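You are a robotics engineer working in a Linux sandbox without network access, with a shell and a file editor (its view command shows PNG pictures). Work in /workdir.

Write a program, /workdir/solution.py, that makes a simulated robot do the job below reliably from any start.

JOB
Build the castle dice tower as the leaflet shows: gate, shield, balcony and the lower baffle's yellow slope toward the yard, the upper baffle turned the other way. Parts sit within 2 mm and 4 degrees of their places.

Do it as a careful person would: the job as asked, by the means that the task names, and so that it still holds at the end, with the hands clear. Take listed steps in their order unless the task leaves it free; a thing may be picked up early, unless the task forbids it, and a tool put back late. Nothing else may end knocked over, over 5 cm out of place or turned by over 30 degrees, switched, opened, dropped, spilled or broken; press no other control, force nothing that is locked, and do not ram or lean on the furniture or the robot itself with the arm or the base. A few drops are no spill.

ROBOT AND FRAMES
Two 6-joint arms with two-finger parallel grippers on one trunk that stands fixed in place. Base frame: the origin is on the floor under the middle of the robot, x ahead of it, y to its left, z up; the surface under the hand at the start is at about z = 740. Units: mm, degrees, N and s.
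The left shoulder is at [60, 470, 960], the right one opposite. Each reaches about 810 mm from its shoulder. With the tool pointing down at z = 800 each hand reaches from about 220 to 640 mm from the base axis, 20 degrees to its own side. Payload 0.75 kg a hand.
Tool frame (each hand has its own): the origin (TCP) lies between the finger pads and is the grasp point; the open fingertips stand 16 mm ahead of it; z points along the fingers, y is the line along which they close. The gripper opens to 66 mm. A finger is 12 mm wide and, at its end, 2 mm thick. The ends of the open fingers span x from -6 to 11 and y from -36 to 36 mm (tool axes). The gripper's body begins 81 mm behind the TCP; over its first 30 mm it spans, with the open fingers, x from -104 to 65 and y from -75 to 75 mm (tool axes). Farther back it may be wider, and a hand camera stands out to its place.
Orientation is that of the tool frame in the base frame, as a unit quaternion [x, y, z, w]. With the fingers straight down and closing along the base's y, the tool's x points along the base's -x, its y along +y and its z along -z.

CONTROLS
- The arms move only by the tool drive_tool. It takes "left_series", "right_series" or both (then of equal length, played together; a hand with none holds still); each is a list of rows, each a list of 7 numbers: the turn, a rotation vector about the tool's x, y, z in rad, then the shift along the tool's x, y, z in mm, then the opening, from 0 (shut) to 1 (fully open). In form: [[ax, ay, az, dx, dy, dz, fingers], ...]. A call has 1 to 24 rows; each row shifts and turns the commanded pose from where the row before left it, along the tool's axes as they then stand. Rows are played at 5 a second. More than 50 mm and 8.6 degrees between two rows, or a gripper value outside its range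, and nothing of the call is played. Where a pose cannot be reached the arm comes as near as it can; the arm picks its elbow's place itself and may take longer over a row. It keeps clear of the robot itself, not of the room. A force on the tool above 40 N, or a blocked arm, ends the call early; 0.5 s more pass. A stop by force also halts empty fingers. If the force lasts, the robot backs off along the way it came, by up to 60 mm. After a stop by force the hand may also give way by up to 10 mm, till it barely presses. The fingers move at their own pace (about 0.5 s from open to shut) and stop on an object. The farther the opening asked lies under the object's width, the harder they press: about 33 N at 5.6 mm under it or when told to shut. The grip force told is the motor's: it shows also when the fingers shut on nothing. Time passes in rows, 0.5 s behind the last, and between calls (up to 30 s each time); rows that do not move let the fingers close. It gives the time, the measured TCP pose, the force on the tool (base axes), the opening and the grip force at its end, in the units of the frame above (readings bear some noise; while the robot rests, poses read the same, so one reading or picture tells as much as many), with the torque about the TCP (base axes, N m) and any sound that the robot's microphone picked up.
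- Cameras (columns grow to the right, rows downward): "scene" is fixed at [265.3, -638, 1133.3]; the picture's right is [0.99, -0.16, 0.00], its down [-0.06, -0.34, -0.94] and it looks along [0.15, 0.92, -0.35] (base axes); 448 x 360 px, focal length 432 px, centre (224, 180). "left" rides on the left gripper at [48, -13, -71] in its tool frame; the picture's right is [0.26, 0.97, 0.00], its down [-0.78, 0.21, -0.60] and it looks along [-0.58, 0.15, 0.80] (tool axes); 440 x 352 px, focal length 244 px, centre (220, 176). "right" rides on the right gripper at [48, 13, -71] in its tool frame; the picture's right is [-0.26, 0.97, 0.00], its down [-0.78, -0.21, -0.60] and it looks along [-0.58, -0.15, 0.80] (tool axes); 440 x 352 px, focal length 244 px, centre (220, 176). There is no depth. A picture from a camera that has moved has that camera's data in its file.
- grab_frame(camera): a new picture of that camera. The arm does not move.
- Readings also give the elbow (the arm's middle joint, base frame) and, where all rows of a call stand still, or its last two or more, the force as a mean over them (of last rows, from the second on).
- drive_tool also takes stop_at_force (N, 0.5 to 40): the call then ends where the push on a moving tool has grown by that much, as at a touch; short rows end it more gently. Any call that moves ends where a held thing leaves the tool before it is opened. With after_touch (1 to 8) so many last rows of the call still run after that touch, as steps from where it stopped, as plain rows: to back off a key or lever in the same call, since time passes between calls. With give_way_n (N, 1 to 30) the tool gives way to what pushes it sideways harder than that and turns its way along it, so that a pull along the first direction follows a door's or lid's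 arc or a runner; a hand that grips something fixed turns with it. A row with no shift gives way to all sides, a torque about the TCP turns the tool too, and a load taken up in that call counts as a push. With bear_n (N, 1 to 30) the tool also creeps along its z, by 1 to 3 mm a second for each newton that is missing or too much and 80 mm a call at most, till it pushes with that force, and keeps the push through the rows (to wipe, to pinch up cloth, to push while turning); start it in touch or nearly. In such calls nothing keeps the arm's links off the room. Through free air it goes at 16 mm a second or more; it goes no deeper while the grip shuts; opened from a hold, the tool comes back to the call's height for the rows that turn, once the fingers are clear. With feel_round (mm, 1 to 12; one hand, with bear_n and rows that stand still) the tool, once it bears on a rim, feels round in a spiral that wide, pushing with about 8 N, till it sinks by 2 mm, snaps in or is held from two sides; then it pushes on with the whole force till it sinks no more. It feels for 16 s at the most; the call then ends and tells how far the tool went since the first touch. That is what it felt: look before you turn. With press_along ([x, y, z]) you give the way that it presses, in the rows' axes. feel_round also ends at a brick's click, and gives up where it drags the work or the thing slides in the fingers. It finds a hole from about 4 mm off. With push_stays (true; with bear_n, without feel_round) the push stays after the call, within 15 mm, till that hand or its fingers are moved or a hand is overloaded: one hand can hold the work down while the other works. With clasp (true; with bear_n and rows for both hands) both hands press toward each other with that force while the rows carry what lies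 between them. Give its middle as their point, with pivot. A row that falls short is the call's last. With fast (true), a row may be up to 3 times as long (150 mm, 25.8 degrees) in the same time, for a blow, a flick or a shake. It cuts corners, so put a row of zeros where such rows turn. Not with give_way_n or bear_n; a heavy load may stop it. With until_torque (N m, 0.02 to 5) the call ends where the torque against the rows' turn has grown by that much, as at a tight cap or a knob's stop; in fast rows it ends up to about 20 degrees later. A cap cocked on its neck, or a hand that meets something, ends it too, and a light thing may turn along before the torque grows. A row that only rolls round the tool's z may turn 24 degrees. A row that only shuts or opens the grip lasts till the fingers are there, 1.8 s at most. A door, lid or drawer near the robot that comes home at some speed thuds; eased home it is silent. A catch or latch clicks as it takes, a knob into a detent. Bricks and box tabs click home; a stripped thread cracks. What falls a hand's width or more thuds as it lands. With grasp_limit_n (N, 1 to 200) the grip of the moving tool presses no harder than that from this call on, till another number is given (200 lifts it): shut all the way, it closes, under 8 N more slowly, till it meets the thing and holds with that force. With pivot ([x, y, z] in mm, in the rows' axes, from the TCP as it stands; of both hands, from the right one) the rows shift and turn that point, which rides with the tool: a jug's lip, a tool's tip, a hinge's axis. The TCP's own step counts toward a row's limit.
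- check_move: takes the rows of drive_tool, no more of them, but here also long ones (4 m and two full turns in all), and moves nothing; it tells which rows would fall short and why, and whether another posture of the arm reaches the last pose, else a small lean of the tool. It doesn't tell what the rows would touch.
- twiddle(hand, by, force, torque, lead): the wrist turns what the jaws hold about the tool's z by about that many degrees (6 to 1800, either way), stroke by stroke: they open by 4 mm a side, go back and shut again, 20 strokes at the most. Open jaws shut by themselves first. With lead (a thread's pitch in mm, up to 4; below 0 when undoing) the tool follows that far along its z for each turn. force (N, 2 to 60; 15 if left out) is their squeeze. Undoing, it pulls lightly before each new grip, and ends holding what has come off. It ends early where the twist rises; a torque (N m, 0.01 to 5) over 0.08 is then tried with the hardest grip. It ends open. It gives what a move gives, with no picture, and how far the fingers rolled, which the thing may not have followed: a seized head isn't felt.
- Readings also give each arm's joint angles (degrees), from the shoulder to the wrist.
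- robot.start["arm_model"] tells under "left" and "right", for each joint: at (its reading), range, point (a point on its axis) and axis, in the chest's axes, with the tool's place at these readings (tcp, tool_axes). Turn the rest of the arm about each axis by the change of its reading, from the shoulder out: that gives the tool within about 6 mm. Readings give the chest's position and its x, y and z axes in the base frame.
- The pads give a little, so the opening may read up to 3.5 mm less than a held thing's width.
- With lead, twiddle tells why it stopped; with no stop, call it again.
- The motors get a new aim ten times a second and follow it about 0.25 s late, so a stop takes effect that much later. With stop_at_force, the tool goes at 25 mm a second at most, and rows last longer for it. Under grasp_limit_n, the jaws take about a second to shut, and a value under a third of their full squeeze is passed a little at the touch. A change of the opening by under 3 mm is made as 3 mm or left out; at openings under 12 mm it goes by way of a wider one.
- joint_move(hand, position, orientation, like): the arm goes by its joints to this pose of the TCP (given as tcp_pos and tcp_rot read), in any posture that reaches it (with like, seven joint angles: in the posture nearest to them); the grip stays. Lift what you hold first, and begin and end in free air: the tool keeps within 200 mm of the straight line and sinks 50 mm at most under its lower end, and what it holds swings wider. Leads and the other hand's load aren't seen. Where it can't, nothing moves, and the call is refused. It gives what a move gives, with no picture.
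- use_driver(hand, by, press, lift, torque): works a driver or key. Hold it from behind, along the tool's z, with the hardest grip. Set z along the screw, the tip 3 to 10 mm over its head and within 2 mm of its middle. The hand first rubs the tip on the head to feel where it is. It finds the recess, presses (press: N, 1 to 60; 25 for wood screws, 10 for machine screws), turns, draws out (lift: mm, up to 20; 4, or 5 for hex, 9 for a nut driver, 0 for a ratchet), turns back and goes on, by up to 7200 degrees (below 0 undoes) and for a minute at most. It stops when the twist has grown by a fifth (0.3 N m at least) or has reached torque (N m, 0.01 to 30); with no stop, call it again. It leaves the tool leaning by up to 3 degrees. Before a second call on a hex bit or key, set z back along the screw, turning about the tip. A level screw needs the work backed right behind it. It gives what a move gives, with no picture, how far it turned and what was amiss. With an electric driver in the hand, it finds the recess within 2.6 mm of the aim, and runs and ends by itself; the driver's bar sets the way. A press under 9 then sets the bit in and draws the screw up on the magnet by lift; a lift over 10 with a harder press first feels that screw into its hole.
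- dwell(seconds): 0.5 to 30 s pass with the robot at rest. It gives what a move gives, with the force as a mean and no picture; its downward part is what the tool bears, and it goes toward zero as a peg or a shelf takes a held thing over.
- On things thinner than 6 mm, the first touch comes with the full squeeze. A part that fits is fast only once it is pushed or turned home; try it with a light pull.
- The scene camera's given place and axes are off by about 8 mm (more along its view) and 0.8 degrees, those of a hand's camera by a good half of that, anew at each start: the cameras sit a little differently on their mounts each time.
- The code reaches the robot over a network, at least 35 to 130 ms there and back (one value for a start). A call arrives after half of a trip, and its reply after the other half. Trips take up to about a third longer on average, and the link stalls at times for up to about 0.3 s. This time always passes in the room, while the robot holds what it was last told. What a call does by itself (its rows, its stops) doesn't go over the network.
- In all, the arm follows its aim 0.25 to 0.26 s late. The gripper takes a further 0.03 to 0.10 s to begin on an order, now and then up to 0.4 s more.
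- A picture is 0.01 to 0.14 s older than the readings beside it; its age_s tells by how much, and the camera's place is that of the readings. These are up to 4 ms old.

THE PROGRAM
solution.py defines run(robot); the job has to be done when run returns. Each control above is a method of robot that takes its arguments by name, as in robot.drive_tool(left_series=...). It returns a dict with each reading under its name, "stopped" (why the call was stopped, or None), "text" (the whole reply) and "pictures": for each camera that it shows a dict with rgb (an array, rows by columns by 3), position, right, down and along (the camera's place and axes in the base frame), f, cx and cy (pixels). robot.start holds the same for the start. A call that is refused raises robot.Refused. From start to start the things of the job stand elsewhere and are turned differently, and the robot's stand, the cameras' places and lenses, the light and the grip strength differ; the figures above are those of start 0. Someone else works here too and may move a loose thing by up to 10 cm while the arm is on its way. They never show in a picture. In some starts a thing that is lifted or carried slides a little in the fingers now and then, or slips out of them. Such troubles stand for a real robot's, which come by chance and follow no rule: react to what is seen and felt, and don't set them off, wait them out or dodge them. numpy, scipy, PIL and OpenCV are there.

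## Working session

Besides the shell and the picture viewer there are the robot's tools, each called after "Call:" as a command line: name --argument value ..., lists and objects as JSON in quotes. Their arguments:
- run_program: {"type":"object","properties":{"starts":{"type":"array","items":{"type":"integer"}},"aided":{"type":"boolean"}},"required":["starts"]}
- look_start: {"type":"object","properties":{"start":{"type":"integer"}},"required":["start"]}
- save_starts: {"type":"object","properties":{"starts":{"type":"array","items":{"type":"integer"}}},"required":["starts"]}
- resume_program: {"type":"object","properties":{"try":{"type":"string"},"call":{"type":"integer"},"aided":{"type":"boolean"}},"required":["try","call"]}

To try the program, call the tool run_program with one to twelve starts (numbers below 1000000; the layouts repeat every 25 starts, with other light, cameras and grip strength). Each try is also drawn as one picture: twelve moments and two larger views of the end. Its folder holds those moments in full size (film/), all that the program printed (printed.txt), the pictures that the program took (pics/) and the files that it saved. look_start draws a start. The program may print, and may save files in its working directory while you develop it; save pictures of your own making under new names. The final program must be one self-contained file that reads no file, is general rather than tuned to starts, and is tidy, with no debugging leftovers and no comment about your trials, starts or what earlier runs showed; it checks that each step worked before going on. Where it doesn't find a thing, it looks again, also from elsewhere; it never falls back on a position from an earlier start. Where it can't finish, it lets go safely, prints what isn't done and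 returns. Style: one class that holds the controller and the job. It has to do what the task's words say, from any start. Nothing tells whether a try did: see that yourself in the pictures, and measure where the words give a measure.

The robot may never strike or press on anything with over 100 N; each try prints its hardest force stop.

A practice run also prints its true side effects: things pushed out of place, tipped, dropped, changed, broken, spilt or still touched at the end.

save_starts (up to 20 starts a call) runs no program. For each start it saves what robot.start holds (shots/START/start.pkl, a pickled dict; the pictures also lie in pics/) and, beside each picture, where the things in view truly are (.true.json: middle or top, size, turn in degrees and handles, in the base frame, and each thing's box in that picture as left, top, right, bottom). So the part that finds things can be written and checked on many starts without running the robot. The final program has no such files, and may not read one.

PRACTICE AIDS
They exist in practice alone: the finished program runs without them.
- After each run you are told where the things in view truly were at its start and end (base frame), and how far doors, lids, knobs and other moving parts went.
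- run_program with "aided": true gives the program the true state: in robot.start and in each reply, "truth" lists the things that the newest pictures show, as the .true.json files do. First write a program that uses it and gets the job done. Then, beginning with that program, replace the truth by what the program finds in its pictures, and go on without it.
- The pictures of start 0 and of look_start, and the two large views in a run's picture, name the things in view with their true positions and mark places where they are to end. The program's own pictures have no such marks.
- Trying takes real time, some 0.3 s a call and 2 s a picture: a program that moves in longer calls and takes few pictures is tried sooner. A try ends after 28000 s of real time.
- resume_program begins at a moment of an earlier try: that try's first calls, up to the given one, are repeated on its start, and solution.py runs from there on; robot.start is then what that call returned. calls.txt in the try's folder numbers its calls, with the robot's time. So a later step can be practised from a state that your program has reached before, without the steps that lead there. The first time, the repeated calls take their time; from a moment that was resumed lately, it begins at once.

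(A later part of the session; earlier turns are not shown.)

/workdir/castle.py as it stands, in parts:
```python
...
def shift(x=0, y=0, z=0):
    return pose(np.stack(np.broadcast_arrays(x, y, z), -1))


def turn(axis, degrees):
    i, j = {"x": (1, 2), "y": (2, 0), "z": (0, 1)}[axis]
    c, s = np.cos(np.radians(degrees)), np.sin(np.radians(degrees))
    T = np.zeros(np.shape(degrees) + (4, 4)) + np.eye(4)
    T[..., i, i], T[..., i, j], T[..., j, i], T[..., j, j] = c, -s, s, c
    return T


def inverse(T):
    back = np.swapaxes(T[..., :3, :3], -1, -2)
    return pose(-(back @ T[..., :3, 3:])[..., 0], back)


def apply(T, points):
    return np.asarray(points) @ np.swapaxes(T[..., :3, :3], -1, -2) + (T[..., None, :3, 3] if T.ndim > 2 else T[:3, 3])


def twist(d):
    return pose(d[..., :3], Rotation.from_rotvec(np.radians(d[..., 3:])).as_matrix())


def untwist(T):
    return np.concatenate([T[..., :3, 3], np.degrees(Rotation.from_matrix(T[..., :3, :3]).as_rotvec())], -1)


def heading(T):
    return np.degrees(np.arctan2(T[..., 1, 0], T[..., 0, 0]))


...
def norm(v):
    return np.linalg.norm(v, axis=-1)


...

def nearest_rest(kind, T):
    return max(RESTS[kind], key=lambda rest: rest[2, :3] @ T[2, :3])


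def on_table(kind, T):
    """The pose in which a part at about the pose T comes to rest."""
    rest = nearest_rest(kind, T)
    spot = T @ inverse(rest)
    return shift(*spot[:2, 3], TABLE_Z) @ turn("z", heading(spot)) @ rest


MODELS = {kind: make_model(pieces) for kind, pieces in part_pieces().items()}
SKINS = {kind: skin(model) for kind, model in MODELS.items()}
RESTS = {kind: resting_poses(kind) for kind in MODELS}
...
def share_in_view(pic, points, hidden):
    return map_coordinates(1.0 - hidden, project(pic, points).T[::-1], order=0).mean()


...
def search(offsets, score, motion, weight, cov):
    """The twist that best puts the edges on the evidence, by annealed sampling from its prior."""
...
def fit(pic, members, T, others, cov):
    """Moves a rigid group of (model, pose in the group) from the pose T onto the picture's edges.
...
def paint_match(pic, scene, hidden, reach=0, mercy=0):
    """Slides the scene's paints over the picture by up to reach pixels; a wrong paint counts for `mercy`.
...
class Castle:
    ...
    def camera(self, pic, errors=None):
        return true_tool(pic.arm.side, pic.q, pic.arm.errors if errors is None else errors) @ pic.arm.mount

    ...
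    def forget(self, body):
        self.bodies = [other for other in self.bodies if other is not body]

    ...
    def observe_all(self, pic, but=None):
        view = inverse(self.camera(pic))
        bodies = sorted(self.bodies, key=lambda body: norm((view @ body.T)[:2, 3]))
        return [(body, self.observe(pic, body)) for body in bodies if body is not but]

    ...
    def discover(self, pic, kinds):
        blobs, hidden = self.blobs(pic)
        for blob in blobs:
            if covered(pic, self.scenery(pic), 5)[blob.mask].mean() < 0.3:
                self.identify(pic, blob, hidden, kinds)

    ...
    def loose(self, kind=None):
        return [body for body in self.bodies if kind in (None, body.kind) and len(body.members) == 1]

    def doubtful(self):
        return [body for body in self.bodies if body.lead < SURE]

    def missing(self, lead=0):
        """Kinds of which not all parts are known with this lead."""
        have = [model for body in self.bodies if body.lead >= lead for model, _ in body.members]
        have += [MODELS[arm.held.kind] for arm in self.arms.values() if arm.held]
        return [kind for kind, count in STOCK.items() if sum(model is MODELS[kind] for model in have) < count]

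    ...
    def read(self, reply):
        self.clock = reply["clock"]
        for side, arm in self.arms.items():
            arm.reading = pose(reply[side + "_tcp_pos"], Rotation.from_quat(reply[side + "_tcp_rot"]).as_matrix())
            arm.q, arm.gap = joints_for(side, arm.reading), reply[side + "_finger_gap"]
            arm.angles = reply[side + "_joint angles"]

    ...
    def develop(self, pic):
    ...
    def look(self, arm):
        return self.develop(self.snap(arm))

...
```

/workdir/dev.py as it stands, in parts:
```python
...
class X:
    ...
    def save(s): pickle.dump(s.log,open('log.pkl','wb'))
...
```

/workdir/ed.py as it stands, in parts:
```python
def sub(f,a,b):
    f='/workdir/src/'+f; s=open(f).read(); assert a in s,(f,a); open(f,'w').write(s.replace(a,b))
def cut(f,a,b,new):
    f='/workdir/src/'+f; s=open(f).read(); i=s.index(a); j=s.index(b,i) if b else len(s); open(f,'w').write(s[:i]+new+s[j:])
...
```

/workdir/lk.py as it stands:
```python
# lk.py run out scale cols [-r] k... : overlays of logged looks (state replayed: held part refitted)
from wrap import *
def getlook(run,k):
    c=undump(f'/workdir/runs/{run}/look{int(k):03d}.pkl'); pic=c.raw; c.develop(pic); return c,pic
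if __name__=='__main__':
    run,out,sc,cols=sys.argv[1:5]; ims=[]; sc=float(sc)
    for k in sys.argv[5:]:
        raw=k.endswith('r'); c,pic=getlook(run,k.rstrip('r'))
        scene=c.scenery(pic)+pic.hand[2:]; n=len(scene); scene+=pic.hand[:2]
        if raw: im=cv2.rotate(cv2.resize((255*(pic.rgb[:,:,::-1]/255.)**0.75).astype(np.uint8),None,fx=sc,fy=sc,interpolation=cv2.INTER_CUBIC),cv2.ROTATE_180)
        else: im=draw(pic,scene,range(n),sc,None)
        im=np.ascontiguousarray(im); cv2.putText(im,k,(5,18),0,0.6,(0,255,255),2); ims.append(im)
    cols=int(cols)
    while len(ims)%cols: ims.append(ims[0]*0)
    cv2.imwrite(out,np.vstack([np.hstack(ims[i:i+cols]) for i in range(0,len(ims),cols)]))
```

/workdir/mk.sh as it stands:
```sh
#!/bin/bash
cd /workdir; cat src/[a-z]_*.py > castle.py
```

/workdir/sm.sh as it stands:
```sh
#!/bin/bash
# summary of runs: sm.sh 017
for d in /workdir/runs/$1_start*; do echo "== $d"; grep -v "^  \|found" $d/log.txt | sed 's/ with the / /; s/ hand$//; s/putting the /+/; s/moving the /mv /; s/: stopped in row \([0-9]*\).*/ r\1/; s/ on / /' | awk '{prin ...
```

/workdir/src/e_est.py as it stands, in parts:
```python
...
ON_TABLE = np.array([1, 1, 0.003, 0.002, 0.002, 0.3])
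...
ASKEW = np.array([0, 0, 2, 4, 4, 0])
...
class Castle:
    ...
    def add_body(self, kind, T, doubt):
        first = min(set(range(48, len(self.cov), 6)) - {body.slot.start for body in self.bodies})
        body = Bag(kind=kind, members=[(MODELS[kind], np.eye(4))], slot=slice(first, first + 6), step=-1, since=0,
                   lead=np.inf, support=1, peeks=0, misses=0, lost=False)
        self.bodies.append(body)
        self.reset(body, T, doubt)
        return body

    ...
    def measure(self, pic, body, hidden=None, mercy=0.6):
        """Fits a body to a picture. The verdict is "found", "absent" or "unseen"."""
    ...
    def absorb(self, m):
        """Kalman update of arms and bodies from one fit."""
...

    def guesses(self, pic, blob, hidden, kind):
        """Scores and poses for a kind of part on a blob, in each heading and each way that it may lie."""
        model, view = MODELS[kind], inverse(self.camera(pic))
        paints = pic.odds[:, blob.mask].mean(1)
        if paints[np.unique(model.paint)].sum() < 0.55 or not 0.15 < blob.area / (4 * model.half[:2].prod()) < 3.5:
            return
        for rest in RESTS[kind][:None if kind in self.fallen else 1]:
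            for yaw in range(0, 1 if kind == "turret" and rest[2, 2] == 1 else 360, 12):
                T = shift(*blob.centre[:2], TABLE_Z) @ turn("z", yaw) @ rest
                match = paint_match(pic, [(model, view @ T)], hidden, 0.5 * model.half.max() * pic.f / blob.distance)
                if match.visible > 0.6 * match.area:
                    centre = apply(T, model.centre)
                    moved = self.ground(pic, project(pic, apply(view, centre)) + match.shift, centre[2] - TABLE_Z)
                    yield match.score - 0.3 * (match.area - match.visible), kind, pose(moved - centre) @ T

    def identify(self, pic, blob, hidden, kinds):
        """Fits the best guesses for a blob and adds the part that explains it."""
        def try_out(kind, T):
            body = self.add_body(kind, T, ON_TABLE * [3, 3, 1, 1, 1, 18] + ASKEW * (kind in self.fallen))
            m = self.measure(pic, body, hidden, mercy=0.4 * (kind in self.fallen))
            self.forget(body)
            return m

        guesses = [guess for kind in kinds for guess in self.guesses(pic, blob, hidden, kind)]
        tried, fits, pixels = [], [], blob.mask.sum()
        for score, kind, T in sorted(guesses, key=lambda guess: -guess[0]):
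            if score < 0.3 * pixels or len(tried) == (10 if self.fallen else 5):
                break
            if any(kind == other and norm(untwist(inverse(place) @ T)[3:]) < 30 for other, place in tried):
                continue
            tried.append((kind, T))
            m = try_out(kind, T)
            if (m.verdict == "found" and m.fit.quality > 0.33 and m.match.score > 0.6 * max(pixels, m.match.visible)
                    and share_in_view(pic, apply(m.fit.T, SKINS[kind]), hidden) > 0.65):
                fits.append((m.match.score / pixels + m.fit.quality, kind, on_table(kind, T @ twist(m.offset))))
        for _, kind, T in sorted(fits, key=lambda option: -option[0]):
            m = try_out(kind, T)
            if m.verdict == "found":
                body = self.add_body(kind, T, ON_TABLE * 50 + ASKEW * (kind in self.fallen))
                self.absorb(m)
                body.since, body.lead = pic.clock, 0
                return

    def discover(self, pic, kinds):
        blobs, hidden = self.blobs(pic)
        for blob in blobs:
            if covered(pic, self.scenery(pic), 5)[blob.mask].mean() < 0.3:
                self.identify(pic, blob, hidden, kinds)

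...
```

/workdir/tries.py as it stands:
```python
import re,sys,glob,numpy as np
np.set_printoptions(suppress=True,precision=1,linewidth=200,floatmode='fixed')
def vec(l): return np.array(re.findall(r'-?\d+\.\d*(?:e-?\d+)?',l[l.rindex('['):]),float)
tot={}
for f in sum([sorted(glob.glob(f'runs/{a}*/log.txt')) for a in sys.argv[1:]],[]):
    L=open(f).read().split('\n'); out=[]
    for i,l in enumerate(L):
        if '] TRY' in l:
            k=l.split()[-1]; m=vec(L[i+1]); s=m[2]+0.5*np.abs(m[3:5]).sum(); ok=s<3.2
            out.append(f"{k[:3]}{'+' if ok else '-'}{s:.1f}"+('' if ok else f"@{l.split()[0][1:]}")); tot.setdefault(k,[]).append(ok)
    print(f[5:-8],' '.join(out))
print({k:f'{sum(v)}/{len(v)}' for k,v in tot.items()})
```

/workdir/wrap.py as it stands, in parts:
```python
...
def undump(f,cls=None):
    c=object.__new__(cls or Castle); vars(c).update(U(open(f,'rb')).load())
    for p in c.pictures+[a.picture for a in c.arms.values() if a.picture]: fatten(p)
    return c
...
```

```bash
cd /workdir; ./sm.sh 042; python tries.py 042 | tail -1
```

```text
== /workdir/runs/042_start200
32 taking another look at the shield | 35 still looking for: turret | 48 sliding the yard left | 61 mv balcony right | 64 TROUBLE the balcony isn't where it was | 66 mv balcony right | 81 +ramp left | 109 +gate left | 137 +baffle left | 160 +shield right | 187 +baffle left | 213 +balcony right | 223 DROP | 224 TROUBLE the balcony slipped out of the right | 229 +balcony right | 257 +crown left | 268 DROP | 270 TROUBLE the crown slipped out of the left | 281 taking another look at the crown | 284 +crown left | 308 +turret left | 318 DROP | 319 TROUBLE the turret slipped out of the left | 324 mv turret right | 343 +turret right | 387 end | 
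== /workdir/runs/042_start201
32 mv shield left | 52 mv baffle right | 74 sliding the yard left | 91 +ramp left | 116 +gate left | 149 +baffle left | 170 +shield left | 195 +baffle right | 221 +balcony right | 229 DROP | 230 TROUBLE the balcony slipped out of the right | 237 mv balcony right | 255 +balcony right | 279 +crown left | 308 +turret right | 334 end | 
== /workdir/runs/042_start202
32 mv shield right | 48 sliding the yard left | 68 mv crown right | 82 DROP | 83 TROUBLE the crown slipped out of the right | 88 taking another look at the crown | 92 mv crown right | 115 mv baffle left | 134 mv turret right | 154 mv baffle left | 175 +ramp left | 204 +gate left | 234 +baffle left | 261 +shield right | 290 +baffle left | 316 +balcony right | 342 +crown right | 365 +turret right | 375 DROP | 376 TROUBLE the turret slipped out of the right | 389 mv turret right | 407 +turret right | 428 end | 
== /workdir/runs/042_start203
32 sliding the yard left | 47 mv shield right | 57 DROP | 58 TROUBLE the shield slipped out of the right | 65 taking another look at the shield | 69 mv baffle right | 91 mv crown right | 116 +ramp left | 143 +gate left | 174 +baffle right | 183 DROP | 185 TROUBLE the baffle slipped out of the right | 190 mv baffle right | 215 mv baffle right | 234 mv baffle right | 255 +baffle right | 282 +shield right | 304 +baffle left | 332 +balcony right | 376 +crown right | 386 DROP | 387 TROUBLE the crown slipped out of the right | 422 taking another look at the crown | 424 +crown right | 453 +turret right | 481 end | 
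== /workdir/runs/042_start204
32 sliding the yard left | 45 mv crown right | 65 +ramp left | 90 +gate left | 120 +baffle right | 145 +shield right | 151 TROUBLE the shield isn't where it was | 152 taking another look at the shield | 154 +shield right | 177 +baffle left | 206 +balcony right | 234 +crown right | 258 +turret left | 283 end | 
== /workdir/runs/042_start205
32 mv ramp left | 41 DROP | 43 TROUBLE the ramp slipped out of the left | 52 mv crown left | 72 sliding the yard left | 86 +ramp left | 114 +gate left | 128 TROUBLE the gate slipped out of the left | 148 taking another look at the gate | 184 TROUBLE can't find the gate | 222 TROUBLE can't find the gate | 260 TROUBLE can't find the gate | 260 end | 
== /workdir/runs/042_start206
32 taking another look at the shield | 35 mv baffle left | 53 sliding the yard right | 67 mv baffle left | 89 mv turret right | 102 DROP | 104 TROUBLE the turret slipped out of the right | 110 mv turret right | 131 mv turret right | 153 +ramp right | 164 DROP | 165 TROUBLE the ramp slipped out of the right | 173 +ramp right | 200 +gate left | 210 DROP | 212 TROUBLE the gate slipped out of the left | 226 mv gate right | 231 TROUBLE the gate isn't where it was | 238 mv gate right | 241 TROUBLE the gate isn't where it was | 254 mv gate right | 264 TROUBLE the gate isn't where it was | 278 +gate left | 311 +baffle left | 336 +shield right | 345 DROP | 346 TROUBLE the shield slipped out of the right | 351 taking another look at the shield | 353 +shield right | 384 +baffle left | 412 +balcony right | 440 +crown right | 467 +turret right | 492 end | 
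== /workdir/runs/042_start207
32 mv turret left | 51 sliding the yard left | 65 mv baffle right | 76 DROP | 77 TROUBLE the baffle slipped out of the right | 82 mv baffle right | 103 +ramp right | 130 +gate left | 163 +baffle right | 194 +shield right | 218 +baffle left | 243 +balcony right | 270 +crown left | 308 +turret left | 330 end | 
== /workdir/runs/042_start208
32 mv baffle left | 52 mv shield right | 66 DROP | 68 TROUBLE the shield slipped out of the right | 73 taking another look at the shield | 75 taking another look at the shield | 77 taking another look at the shield | 80 sliding the yard left | 92 TROUBLE the yard slipped out of the left | 98 mv baffle left | 106 DROP | 107 TROUBLE the baffle slipped out of the left | 112 mv baffle left | 135 mv turret right | 149 DROP | 151 TROUBLE the turret slipped out of the right | 158 mv turret right | 178 +ramp left | 206 +gate left | 236 +baffle left | 264 +shield right | 298 +baffle left | 327 +balcony right | 356 +crown right | 366 DROP | 367 TROUBLE the crown slipped out of the right | 374 taking another look at the crown | 377 +crown right | 406 +turret right | 432 end | 
== /workdir/runs/042_start209
32 mv gate left | 49 sliding the yard left | 66 mv crown right | 87 mv balcony right | 96 DROP | 97 TROUBLE the balcony slipped out of the right | 104 mv baffle left | 124 +ramp left | 149 +gate left | 179 +baffle left | 207 +shield right | 235 +baffle left | 244 DROP | 245 TROUBLE the baffle slipped out of the left | 250 mv baffle left | 268 +baffle left | 290 +balcony right | 313 +crown right | 337 +turret right | 348 DROP | 349 TROUBLE the turret slipped out of the right | 354 +turret right | 381 end | 
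{'ramp': '10/10', 'gate': '9/9', 'baffle': '18/18', 'shield': '9/9', 'balcony': '9/10', 'crown': '9/10', 'turret': '9/11'}
```

```bash
cd /workdir && sed -n '/putting the gate/,/TROUBLE can/p' runs/042_start205/log.txt | grep -v "settle\|baffle f\|crown f\|shield f\|turret f\|balcony f" | cut -c1-130 | head -70
```

```text
[114 194s 287r] putting the gate on with the left hand
  [117 200s] look22
  [117 200s]      gate found 0.54 0.96 2299 [ 0.24 -0.22  0.23 -0.19 -0.06 -0.05]
  [124 210s] look23
  [124 210s]      gate found 0.46 0.96 2495 [-0.03 -0.33  0.33 -0.06 -0.08 -0.09]
  [127 213s] look24 held 0.42 [ 0.1   0.38 -0.18 -0.31  0.1   0.35]
[128 217s 313r] TROUBLE the gate slipped out of the left hand
  [133 225s] look25
  [133 225s]      yard found 0.51 0.87 2186 [-0.43  0.17 -0.15 -0.23 -0.26 -0.1 ]
  [135 228s] look26
  [135 228s]      yard found 0.53 0.9 2692 [-0.5  -0.08 -0.1  -0.25  0.08 -0.11]
  [137 232s] look27
  [137 232s]      yard found 0.53 0.82 2052 [ 0.44 -0.15  0.28 -0.24 -0.3  -0.14]
  [139 236s] look28
  [139 236s]      yard found 0.53 0.93 1855 [-0.06 -0.16  0.49 -0.29  0.09  0.07]
  [141 242s] look29
  [143 245s] look30
  [143 245s]      yard found 0.49 0.84 1810 [ 0.37  0.37  0.12 -0.12 -0.16 -0.07]
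  [146 252s] look31
  [148 256s] look32
  [148 256s]      yard found 0.57 0.87 2593 [ 0.75 -0.41  0.02 -0.41 -0.74 -0.12]
[148 256s 363r] taking another look at the gate
  [150 260s] look33
  [150 260s]      gate absent 0.17 0.77 1380 [13.71  7.17 -3.25 -3.03 -7.12 -2.34]
  [150 260s]      yard found 0.55 0.95 1273 [-0.43 -1.24  1.53 -0.57  0.3  -0.13]
  [153 270s] look34
  [153 270s]      yard found 0.43 0.85 728 [-0.14 -0.04  0.31 -0.28 -0.18 -0.01]
  [155 274s] look35
  [155 274s]      yard found 0.53 0.88 2228 [ 0.2  -0.2   0.08 -0.24 -0.23 -0.04]
  [157 277s] look36
  [157 277s]      yard found 0.53 0.83 2076 [ 0.32 -0.22  0.   -0.11 -0.16 -0.11]
  [159 280s] look37
  [159 280s]      yard found 0.52 0.91 2642 [-0.27 -0.24  0.23 -0.43  0.15 -0.02]
  [161 285s] look38
  [161 285s]      yard found 0.43 0.89 770 [-0.15 -0.39  0.7  -0.57 -0.13 -0.3 ]
  [163 289s] look39
  [163 289s]      yard found 0.4 0.92 840 [ 0.3  -0.59  0.47 -0.51  0.16  0.12]
  [165 291s] look40
  [165 291s]      yard found 0.51 0.94 1889 [-0.07 -0.36  0.51 -0.4   0.08 -0.  ]
  [167 295s] look41
  [167 295s]      yard found 0.54 0.85 2303 [ 0.1  -0.32 -0.05 -0.19 -0.03 -0.08]
  [169 301s] look42
  [171 303s] look43
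  [173 307s] look44
  [175 312s] look45
  [175 312s]      yard found 0.49 0.91 2380 [ 0.32  0.32 -0.36 -0.09 -0.34 -0.  ]
  [178 320s] look46
  [180 323s] look47
  [182 326s] look48
  [184 329s] look49
  [184 329s]      yard found 0.58 0.89 1601 [ 0.8   0.13  0.23 -0.15 -0.66 -0.09]
[184 329s 456r] TROUBLE can't find the gate
```

```bash
cd /workdir && python lk.py 042_start205 /tmp/a.png 1 3 25r 26r 27r 28r 32r 33
```

```text
(no output)
```

View /tmp/a.png

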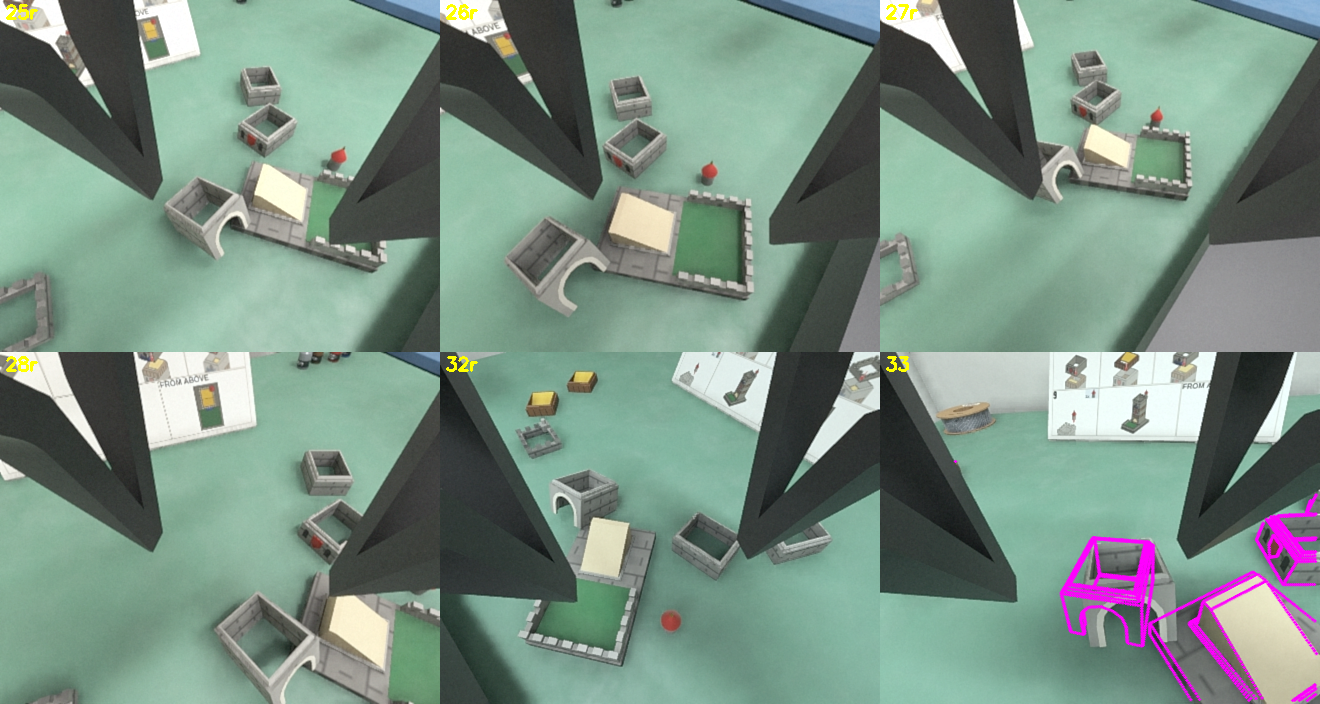

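```bash
cd /workdir && for r in 033_start58 035_start79 035_start85 037_start103 038_start101; do echo == $r; grep -v "settle\|      " runs/$r/log.txt | grep -B3 -A3 "slipped out" | grep -v "yard slip" | cut -c1-90; done; grep -n "ASKEW\|fallen" src/*.py | cut -c1-170
```

```text
== 033_start58
[69 124s 155r] sliding the yard with the left hand
  [73 135s] look11
  [80 145s] look12
  [88 164s] look13
  [88 164s]    guess yard [0. 0. 1.] 84.0 0.94 0.55
[88 164s 186r] sliding the yard with the right hand
--
  [151 274s] look27
  [157 283s] look28
  [160 286s] look29 held 0.53 [ 0.65  0.13 -0.54  0.16 -0.52 -0.61]
[161 289s 312r] TROUBLE the ramp slipped out of the left hand
  [166 296s] look30
  [166 296s]    guess ramp [0. 0. 1.] -108.0 0.92 0.53
  [166 296s]    guess ramp [0. 0. 1.] 84.0 0.78 0.33
--
  [175 314s] look33
  [180 321s] look34
  [183 325s] look35 held 0.5 [ 0.16  0.09  0.17 -0.37 -0.52  0.13]
[184 328s 341r] TROUBLE the ramp slipped out of the left hand
  [189 335s] look36
  [189 335s]    guess ramp [0. 0. 1.] -144.0 0.91 0.58
  [189 335s]    guess ramp [ 0. -1.  0.] 24.0 0.89 0.36
== 035_start79
  [237 437s] look55
  [242 444s] look56
  [245 448s] look57 held 0.39 [ 0.1  -0.29  0.24  0.19  0.35 -0.02]
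[246 451s 709r] TROUBLE the crown slipped out of the right hand
  [251 458s] look58
  [251 458s]    guess crown [0. 0. 1.] -96.0 0.84 0.45
  [251 458s]    guess crown [0. 0. 1.] 84.0 0.8 0.4
--
  [255 464s] look60
  [259 470s] look61
  [262 473s] look62 held 0.42 [ 0.35 -0.29 -0.08  0.07  0.09  0.05]
[263 476s 743r] TROUBLE the crown slipped out of the right hand
  [268 484s] look63
  [268 484s]    guess crown [0. 0. 1.] -108.0 0.84 0.44
  [268 484s]    guess crown [0. 0. 1.] 72.0 0.8 0.37
== 035_start85
[176 319s 481r] putting the baffle on with the left hand
  [178 325s] look36
  [181 329s] look37
[183 333s 500r] TROUBLE the baffle slipped out of the left hand
  [189 342s] look38
  [189 342s]    guess baffle [0. 0. 1.] 72.0 0.73 0.59
  [189 342s]    guess baffle [ 0.  0. -1.] -108.0 0.6 0.41
--
[242 429s 666r] putting the baffle on with the left hand
  [244 435s] look53
  [247 439s] look54
[249 443s 681r] TROUBLE the baffle slipped out of the left hand
  [255 453s] look55
  [255 453s]    guess baffle [0. 0. 1.] 144.0 0.72 0.56
  [255 453s]    guess baffle [ 0.  0. -1.] -36.0 0.64 0.47
== 037_start103
  [106 189s] look18
  [113 199s] look19
  [116 202s] look20 held 0.4 [ 0.51  0.34 -0.12  1.1  -0.35 -0.03]
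[118 210s 267r] TROUBLE the gate slipped out of the left hand
[121 217s 274r] end
== 038_start101
[91 183s 290r] putting the ramp on with the left hand
  [94 191s] look16
  [100 199s] look17
[102 203s 310r] TROUBLE the ramp slipped out of the left hand
  [108 213s] look18
[108 213s 322r] putting the ramp on with the left hand
  [111 220s] look19
src/c_kin.py:140:    """Grips for a fallen part: across its middle from all round, and across the height of a side wall."""
src/e_est.py:6:ASKEW = np.array([0, 0, 2, 4, 4, 0])
src/e_est.py:37:        self.pictures, self.hints, self.fallen = [], [], set()
src/e_est.py:183:        for rest in RESTS[kind][:None if kind in self.fallen else 1]:
src/e_est.py:195:            body = self.add_body(kind, T, ON_TABLE * [3, 3, 1, 1, 1, 18] + ASKEW * (kind in self.fallen))
src/e_est.py:196:            m = self.measure(pic, body, hidden, mercy=0.4 * (kind in self.fallen))
src/e_est.py:203:            if score < 0.3 * pixels or len(tried) == (10 if self.fallen else 5):
src/e_est.py:215:                body = self.add_body(kind, T, ON_TABLE * 50 + ASKEW * (kind in self.fallen))
src/e_est.py:237:                if kind in self.fallen:
src/e_est.py:248:            self.loosen(body, ON_TABLE * 3 + ASKEW * (body.kind in self.fallen))
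src/g_job.py:67:                self.fallen |= set(self.missing()) - {"yard"}
src/g_job.py:234:        """A move that stands a fallen part up, or else lays it so that the next move gets it further."""
src/g_job.py:540:                self.fallen |= {arm.held.kind} - {"yard"}
```

```bash
cd /workdir && cat h.py | head -40; ls runs/042_start205/ck*; cat > t76.py <<'E'
# t76.py run ck k... : replay discover on logged looks
from lk import *
import time
np.set_printoptions(suppress=True,precision=2)
run=sys.argv[1]; import glob; base=undump(sorted(glob.glob(f'runs/{run}/ck*'))[1])
for k in sys.argv[2:]:
    c,pic=getlook(run,k); c.backdrop,c.room,c.headroom=base.backdrop,base.room,base.headroom
    for b in c.doubtful(): c.forget(b)
    c.observe_all(pic); miss=c.missing(); c.fallen|=set(miss); n=len(c.bodies); t=time.time()
    old=c.measure; log=[]
    def meas(pic,body,*a,**kw):
        m=old(pic,body,*a,**kw)
        if getattr(m,'fit',None): T=body.T@twist(m.offset); log.append((round(m.fit.quality,2),round(m.match.score/max(1,m.match.visible),2),m.verdict,T[2,:3],round(heading(T)),apply(T,MODELS[body.kind].centre).round()))
        return m
    c.measure=meas; c.discover(pic,miss)
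    print(k,miss,'%.1fs'%(time.time()-t),[(b.kind,apply(b.T,MODELS[b.kind].centre).round(),b.T[2,:3],round(heading(b.T))) for b in c.bodies[n:]])
    if os.environ.get('V'):
        for l in sorted(log,key=lambda l:-l[0])[:int(os.environ['V'])]: print('     ',*l)
E
V=3 python t76.py 042_start205 25 26 28 32 33
```

```text
import os
os.environ['OMP_NUM_THREADS']=os.environ['OPENBLAS_NUM_THREADS']='1'
import pickle,json,glob,time,sys
import castle as C
from castle import *
cv2.setNumThreads(1)
np.set_printoptions(suppress=True,precision=2,linewidth=200)
NAME={'castle courtyard':'yard','beige ramp':'ramp','gate storey':'gate','baffle floor':'baffle','shield storey':'shield','balcony storey':'balcony','battlements':'crown','red roofed turret':'turret'}
def tposes(things):
    out=[]
    for t in things:
        if t['name'] in NAME:
            n=NAME[t['name']]
            out.append((n,shift(*t['centre'][:2],t['foot_top_z'][0])@turn('z',t['yaw'])@shift(y=4.5*(n=='balcony'))))
    return out
def truth(s):
    th={}
    for f in glob.glob(f'/workdir/shots/{s%25}/pics/*.true.json'):
        for t in json.load(open(f))['things']: th[(t['name'],tuple(t['centre']))]=t
    return tposes(th.values())
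def draw(pic,scene,wanted,scale=3,pad=14,gamma=0.75):
    e=outline(pic,scene,wanted)
    im=(255*(np.asarray(pic.rgb)[:,:,::-1]/255.)**gamma).astype(np.uint8)
    im=cv2.resize(im,None,fx=scale,fy=scale,interpolation=cv2.INTER_CUBIC)
    for u in (e.pixel+0.5)*scale-0.5: cv2.circle(im,(int(round(u[0]*4)),int(round(u[1]*4))),4,(255,0,255),-1,cv2.LINE_AA,2)
    if pad is not None and len(e.pixel):
        lo=np.maximum((e.pixel.min(0)-pad)*scale,0).astype(int); hi=((e.pixel.max(0)+pad)*scale).astype(int)
        im=im[lo[1]:hi[1],lo[0]:hi[0]]
    return cv2.rotate(im,cv2.ROTATE_180)
from vis import tile
def load(s,run='008'):
    L=pickle.load(open(f'/workdir/runs/{run}_start{s}/log.pkl','rb')); c=Castle(Bag(start=None)); pics=[]
    for side,arm in c.arms.items():
        ls=[l for l in L if l['cam']==side]
        arm.table=table_colour([l['pic'] for l in ls])
        top=dict(ls[0]['pic'],rgb=np.max([l['pic']['rgb'] for l in ls],0))
        arm.mount=find_mount(make_picture(top,arm.table),side,66)
        for l in ls:
            pic=make_picture(l['pic'],arm.table); pic.arm=arm; pic.rgb=l['pic']['rgb']; r=l['read']
            pic.q=joints_for(side,pose(r[side+'_tcp_pos'],Rotation.from_quat(r[side+'_tcp_rot']).as_matrix()))
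runs/042_start205/ck0032.pkl
runs/042_start205/ck0043.pkl
runs/042_start205/ck0052.pkl
runs/042_start205/ck0072.pkl
runs/042_start205/ck0086.pkl
runs/042_start205/ck0114.pkl
runs/042_start205/ck0128.pkl
runs/042_start205/ck0148.pkl
runs/042_start205/ck0150.pkl
runs/042_start205/ck0184.pkl
runs/042_start205/ck0222.pkl
runs/042_start205/ck0260.pkl
25 ['gate'] 1.2s []
      0.3 0.86 found [-0.11 -0.15  0.98] -79 [372.  81. 766.]
      0.29 0.67 found [-1.    0.02  0.08] 115 [365.  85. 767.]
      0.28 0.58 found [ 0.08  1.   -0.01] -168 [374.  88. 772.]
26 ['gate'] 1.2s []
      0.29 0.61 found [ 0.99  0.1  -0.05] -106 [377.  84. 764.]
      0.28 0.64 found [-1.    0.05 -0.02] 125 [381.  83. 762.]
      0.28 0.5 absent [-1.   -0.02 -0.05] 30 [377.  91. 763.]
28 ['gate'] 1.0s []
      0.35 0.9 absent [-0.03  0.18  0.98] 99 [369.  83. 771.]
      0.33 0.93 found [ 0.02 -0.12  0.99] -80 [370.  83. 770.]
      0.33 0.92 found [-0.02  0.14  0.99] 100 [370.  83. 770.]
32 ['gate'] 1.1s [('gate', array([376.,  94., 764.]), array([-0.03,  0.16,  0.99]), 81)]
      0.49 0.95 absent [-0.01 -0.35  0.94] -84 [371.  89. 769.]
      0.35 0.81 found [-0.04  0.17  0.98] 81 [376.  94. 764.]
      0.35 0.81 found [-0.04  0.17  0.99] 81 [375.  93. 764.]
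33 ['gate'] 1.4s []
      0.35 0.65 found [-0.12  0.07  0.99] 13 [388.  89. 756.]
      0.29 0.49 absent [0.99 0.05 0.11] -15 [374.  84. 765.]
      0.29 0.63 found [ 0.05 -0.06  1.  ] -169 [386.  87. 757.]
```

```bash
cd /workdir && cp -r src /tmp/src_040 && cat > e5.py <<'E'
from ed import *
sub(B,'''def nearest_rest(kind, T):''','''def perches(kind):
    """How a dropped part can lie on something else: flat on the courtyard's base, or propped up at one side."""
    tilted = [turn(axis, angle) @ rest for rest in RESTS[kind] for axis in "xy" for angle in (-20, 20)]
    return [shift(z=16) @ rest for rest in RESTS[kind]] + [shift(z=-apply(T, MODELS[kind].corners)[:, 2].min()) @ T for T in tilted]


def nearest_rest(kind, T):''')
sub(B,'''MODELS = {kind''','''def lies_flat(kind, T):
    return norm(untwist(inverse(on_table(kind, T)) @ T)) < 8


MODELS = {kind''')
sub(E,'''    def guesses(self, pic, blob, hidden, kind):
        """Scores and poses for a kind of part on a blob, in each heading and each way that it may lie."""''',
'''    def guesses(self, pic, blob, hidden, kind, rests):
        """Scores and poses for a kind of part on a blob, in each heading and each of these ways of lying."""''')
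sub(E,"for rest in RESTS[kind][:None if kind in self.fallen else 1]:","for rest in rests:")
cut(E,"    def identify(self","    def discover(self",'''    def shortlist(self, pic, blob, hidden, rests, count):
        """Kind and pose of the best guesses for a blob that differ from one another."""
        guesses, chosen = [guess for kind in rests for guess in self.guesses(pic, blob, hidden, kind, rests[kind])], []
        for score, kind, T in sorted(guesses, key=lambda guess: -guess[0]):
            if score < 0.3 * blob.mask.sum() or len(chosen) == count:
                break
            if not any(kind == other and norm(untwist(inverse(place) @ T)[3:]) < 30 for other, place in chosen):
                chosen.append((kind, T))
        return chosen

    def askew(self, kind, T):
        """The doubt in height and tilt of a part that is found at T."""
        return ASKEW * (kind in self.fallen) * (1 if lies_flat(kind, T) else 2)

    def identify(self, pic, blob, hidden, kinds):
        """Fits the best guesses for a blob and adds the part that explains it."""
        def try_out(kind, T):
            body = self.add_body(kind, T, ON_TABLE * [3, 3, 1, 1, 1, 18] + self.askew(kind, T))
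            m = self.measure(pic, body, hidden, mercy=0.4 * (kind in self.fallen))
            self.forget(body)
            return m

        rests = {kind: RESTS[kind][:None if kind in self.fallen else 1] for kind in kinds}
        guesses = self.shortlist(pic, blob, hidden, rests, 10 if self.fallen else 5)
        guesses += self.shortlist(pic, blob, hidden, {kind: perches(kind) for kind in kinds if kind in self.fallen}, 16)
        fits, pixels = [], blob.mask.sum()
        for kind, T in guesses:
            m = try_out(kind, T)
            if (m.verdict == "found" and m.fit.quality > 0.33 and m.match.score > 0.6 * max(pixels, m.match.visible)
                    and share_in_view(pic, apply(m.fit.T, SKINS[kind]), hidden) > 0.65):
                T = T @ twist(m.offset)
                flat = lies_flat(kind, T)
                fits.append((m.match.score / pixels + m.fit.quality + 0.05 * flat, kind, on_table(kind, T) if flat else T))
        for _, kind, T in sorted(fits, key=lambda option: -option[0]):
            m = try_out(kind, T)
            if m.verdict == "found":
                body = self.add_body(kind, T, ON_TABLE * 50 + self.askew(kind, T))
                self.absorb(m)
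                body.since, body.lead = pic.clock, 0
                return

''')
sub(E,"ASKEW * (body.kind in self.fallen))","self.askew(body.kind, body.T))")
E
cat ed.py; python e5.py && ./mk.sh && grep -n "def discover" -A6 src/e_est.py && V=3 python t76.py 042_start205 25 26 27 28 30 32 33; sed -n '/TROUBLE the gate slipped/,/putting the gate/p' runs/042_start206/log.txt | grep  "look\|gate" | cut -c1-110
```

```text
def sub(f,a,b):
    f='/workdir/src/'+f; s=open(f).read(); assert a in s,(f,a); open(f,'w').write(s.replace(a,b))
def cut(f,a,b,new):
    f='/workdir/src/'+f; s=open(f).read(); i=s.index(a); j=s.index(b,i) if b else len(s); open(f,'w').write(s[:i]+new+s[j:])
D,E,M,G,K,B='d_vis.py','e_est.py','f_move.py','g_job.py','c_kin.py','b_shapes.py'
233:    def discover(self, pic, kinds):
234-        blobs, hidden = self.blobs(pic)
235-        for blob in blobs:
236-            if covered(pic, self.scenery(pic), 5)[blob.mask].mean() < 0.3:
237-                self.identify(pic, blob, hidden, kinds)
238-
239-    def review(self, body, kinds):
25 ['gate'] 4.3s [('gate', array([368.,  84., 775.]), array([ 0.03, -0.37,  0.93]), -83)]
      0.46 0.95 found [ 0.03 -0.37  0.93] -83 [368.  84. 775.]
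      0.46 0.95 found [ 0.03 -0.37  0.93] -83 [368.  84. 775.]
      0.33 0.82 found [ 0.24  0.11 -0.97] -169 [375.  78. 766.]
26 ['gate'] 4.5s [('gate', array([367.,  84., 775.]), array([ 0.01, -0.37,  0.93]), -83)]
      0.46 0.96 found [ 0.01 -0.36  0.93] -83 [367.  84. 775.]
      0.45 0.96 found [ 0.01 -0.37  0.93] -83 [367.  84. 775.]
      0.29 0.61 found [ 0.99  0.1  -0.05] -106 [377.  84. 764.]
27 ['gate'] 3.5s []
      0.32 0.66 found [ 0.38  0.87 -0.3 ] -58 [356.  84. 775.]
      0.28 0.57 absent [ 0.29  0.88 -0.38] -45 [358.  86. 772.]
      0.27 0.92 absent [-0.33  0.94  0.08] 119 [365.  86. 771.]
28 ['gate'] 3.7s [('gate', array([368.,  83., 775.]), array([ 0.03, -0.36,  0.93]), -82)]
      0.46 0.95 found [ 0.03 -0.36  0.93] -82 [368.  83. 775.]
      0.46 0.95 found [ 0.03 -0.36  0.93] -82 [368.  83. 775.]
      0.42 0.82 found [-0.03  0.36  0.93] 98 [368.  83. 774.]
30 ['gate'] 3.7s [('gate', array([368.,  84., 775.]), array([ 0.03, -0.36,  0.93]), -82)]
      0.48 0.93 found [ 0.03 -0.36  0.93] -82 [369.  84. 775.]
      0.48 0.92 found [ 0.03 -0.36  0.93] -82 [368.  84. 775.]
      0.44 0.92 found [-0.03  0.36  0.93] 98 [369.  84. 774.]
32 ['gate'] 3.8s [('gate', array([368.,  83., 774.]), array([ 0.  , -0.36,  0.93]), -83)]
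      0.53 0.94 found [-0.   -0.36  0.93] -83 [368.  83. 774.]
      0.53 0.94 absent [-0.   -0.36  0.93] -83 [369.  84. 773.]
      0.53 0.93 found [ 0.   -0.36  0.93] -83 [368.  83. 774.]
33 ['gate'] 4.3s [('gate', array([367.,  83., 775.]), array([ 0.01, -0.35,  0.93]), -83)]
      0.5 0.95 found [ 0.01 -0.35  0.93] -83 [367.  83. 775.]
      0.49 0.95 found [ 0.01 -0.35  0.93] -83 [367.  83. 775.]
      0.35 0.65 found [-0.12  0.07  0.99] 13 [388.  89. 756.]
[212 387s 509r] TROUBLE the gate slipped out of the left hand
  [218 398s] look44
  [220 400s] look45
  [222 403s] look46
  [226 412s] look47
[226 412s 536r] moving the gate with the right hand
  [228 415s] look48
  [228 415s]      gate found 0.32 0.77 1094 [-3.68  3.65  0.26  0.44  0.72 -1.45]
  [231 420s] look49
  [231 420s]      gate absent 0.15 0.43 1479 [-0.29 -0.77 -0.43 -0.19  0.39  0.59]
[231 420s 546r] TROUBLE the gate isn't where it was
  [235 432s] look50
  [238 440s] look51
[238 440s 574r] moving the gate with the right hand
  [241 450s] look52
  [241 450s]      gate absent 0.3 0.96 1291 [ -3.39 -10.76 -10.13   3.93   0.55   1.28]
[241 450s 583r] TROUBLE the gate isn't where it was
  [244 460s] look53
  [248 469s] look54
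  [251 477s] look55
  [254 485s] look56
[254 485s 620r] moving the gate with the right hand
  [256 488s] look57
  [256 488s]      gate found 0.34 0.93 1320 [-2.63 -7.83 -1.92 -0.67 -1.43 -0.02]
  [264 500s] look58
  [264 500s]      gate absent 0.17 0.62 1237 [ 0.02 -1.16 -0.13 -0.64  0.09 -0.06]
[264 500s 637r] TROUBLE the gate isn't where it was
  [268 512s] look59
  [271 520s] look60
  [274 528s] look61
  [276 530s] look62
  [278 535s] look63
[278 535s 677r] putting the gate on with the left hand
```

```bash
cd /workdir && V=1 python t76.py 042_start206 44 45 46 47 50 51; python lk.py 042_start206 /tmp/a.png 1 3 44r 46r 48 49 52 58
```

```text
44 ['gate'] 3.2s []
      0.48 0.97 found [ 0.01 -0.02  1.  ] 126 [559. 236. 762.]
45 ['gate'] 0.0s []
46 ['gate'] 1.9s []
47 ['gate'] 0.0s []
50 ['gate'] 0.0s []
51 ['gate'] 0.0s []
```

View /tmp/a.png

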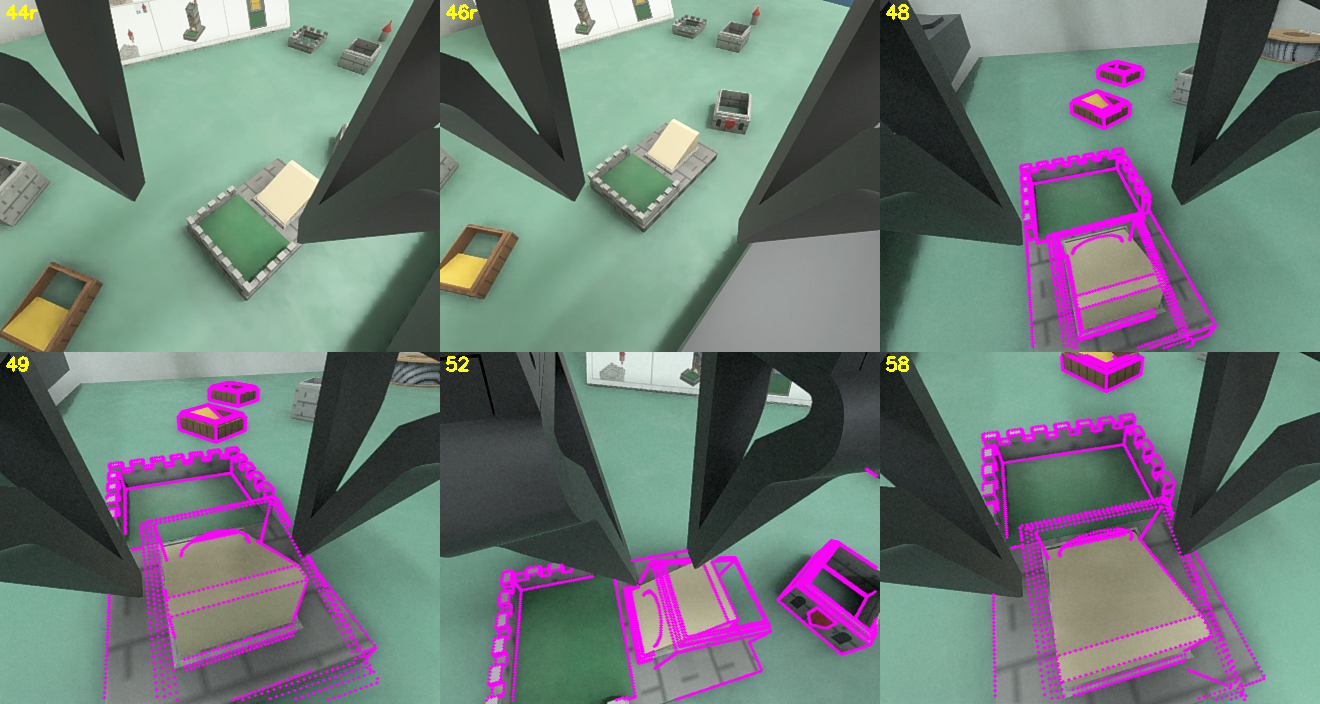

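```bash
cd /workdir && cat > t77.py <<'E'
from lk import *
import glob,re
from multiprocessing import Pool
def feats(c,pic):
    t=c.tower; kind,place=STEPS[len(t.members)-1]
    for b in c.loose(kind): c.forget(b)
    m0=c.measure(pic,t)
    body=c.add_body(kind,t.T@place@shift(z=3),2.5*ON_TOWER); m=c.measure(pic,body,mercy=0.3)
    if m.verdict!='found': c.forget(body); return [len(t.members),m.verdict=='absent']+[0]*8
    body.T=body.T@twist(m.offset); miss=untwist(inverse(t.T@place)@body.T); m1=c.measure(pic,t); c.forget(body)
    view=inverse(c.camera(pic)); scene=[(x,view@t.T@p) for x,p in t.members]
    gain=paint_match(pic,scene+[(MODELS[kind],view@body.T)],pic.hand_mask).score-paint_match(pic,scene,pic.hand_mask).score
    q=lambda m:m.fit.quality if getattr(m,'fit',None) else 0
    return [len(t.members),2,m.fit.quality,m.match.score/m.match.visible,m.fit.length/np.sqrt(m.match.visible),miss[2],norm(miss[:2]),q(m0),q(m1),gain/m.match.visible]
def job(d):
    out=[]
    L=open(d+'/log.txt').read().split('\n'); ks=[re.search(r'look(\d+)',l)[1] for l in L if re.search(r'look\d+$',l)]
    for k in ks:
        c=undump(f'{d}/look{int(k):03d}.pkl'); pic=c.raw
        t=[b for b in c.bodies if b.kind=='yard']
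        if not t or pic.gap<60 or any(a.held for a in c.arms.values()): continue
        t=t[0]; p=apply(inverse(c.camera(pic))@t.T@t.members[-1][1],[0,0,20])
        if p[2]<100 or norm(p[:2])>0.75*p[2] or norm(p)>420 or any(norm((inverse(t.T)@b.T)[:2,3])<60 for b in c.bodies if b is not t): continue
        c.develop(pic)
        if len(t.members)<9: out.append([int(d.split('start')[1]),int(k),0]+feats(c,pic))
        if len(t.members)>1: t.members.pop(); out.append([int(d.split('start')[1]),int(k),1]+feats(c,pic))
    return out
if __name__=='__main__':
    R=np.array(sum(Pool(2).map(job,sorted(glob.glob('runs/042_start*'))),[]),float); np.save('/tmp/r77.npy',R)
    for pos in (0,1):
        x=R[R[:,2]==pos]; print(pos,len(x),'unseen/absent/found',np.bincount(x[:,4].astype(int)))
        x=x[x[:,4]==2]; print(np.percentile(x[:,5:],[0,5,50,95,100],axis=0))
    x=R[(R[:,2]==0)&(R[:,5]>0.36)&(R[:,6]>0.7)]; print(len(x)); print(x[:25])
E
time python t77.py
```

```text
0 79 unseen/absent/found [12 47 20]
[[  0.3    0.56   7.43 -10.11   2.11   0.42   0.46  -0.3 ]
 [  0.31   0.56  14.32 -10.     3.45   0.52   0.52  -0.3 ]
 [  0.36   0.7   18.87  -0.77  10.43   0.55   0.55  -0.18]
 [  0.41   0.83  21.81   4.44  13.13   0.59   0.6   -0.06]
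 [  0.55   0.95  22.68   6.82  15.28   0.59   0.61   0.18]]
1 62 unseen/absent/found [ 7  0 55]
[[ 0.42  0.81  3.44 -1.67  0.18  0.28  0.39  0.14]
 [ 0.49  0.85  4.99 -0.72  0.4   0.28  0.45  0.29]
 [ 0.6   0.9   7.74  1.27  1.38  0.45  0.53  0.78]
 [ 0.71  0.97 21.42  6.56  5.01  0.53  0.59  0.91]
 [ 0.72  0.97 24.77  7.95  8.84  0.54  0.6   0.92]]
5
[[205.    27.     0.     2.     2.     0.37   0.77  18.16  -6.48  10.3    0.53   0.53  -0.11]
 [205.    36.     0.     2.     2.     0.37   0.74  14.69  -6.53  10.58   0.53   0.53  -0.16]
 [205.    61.     0.     2.     2.     0.38   0.74  18.08  -7.82  10.38   0.53   0.54  -0.15]
 [206.    56.     0.     2.     2.     0.4    0.72  17.72 -10.11  11.36   0.56   0.54  -0.15]
 [206.   119.     0.     8.     2.     0.55   0.95   7.43  -0.8    2.11   0.42   0.46   0.18]]
real	0m42.984s
user	1m16.898s
sys	0m3.005s
```

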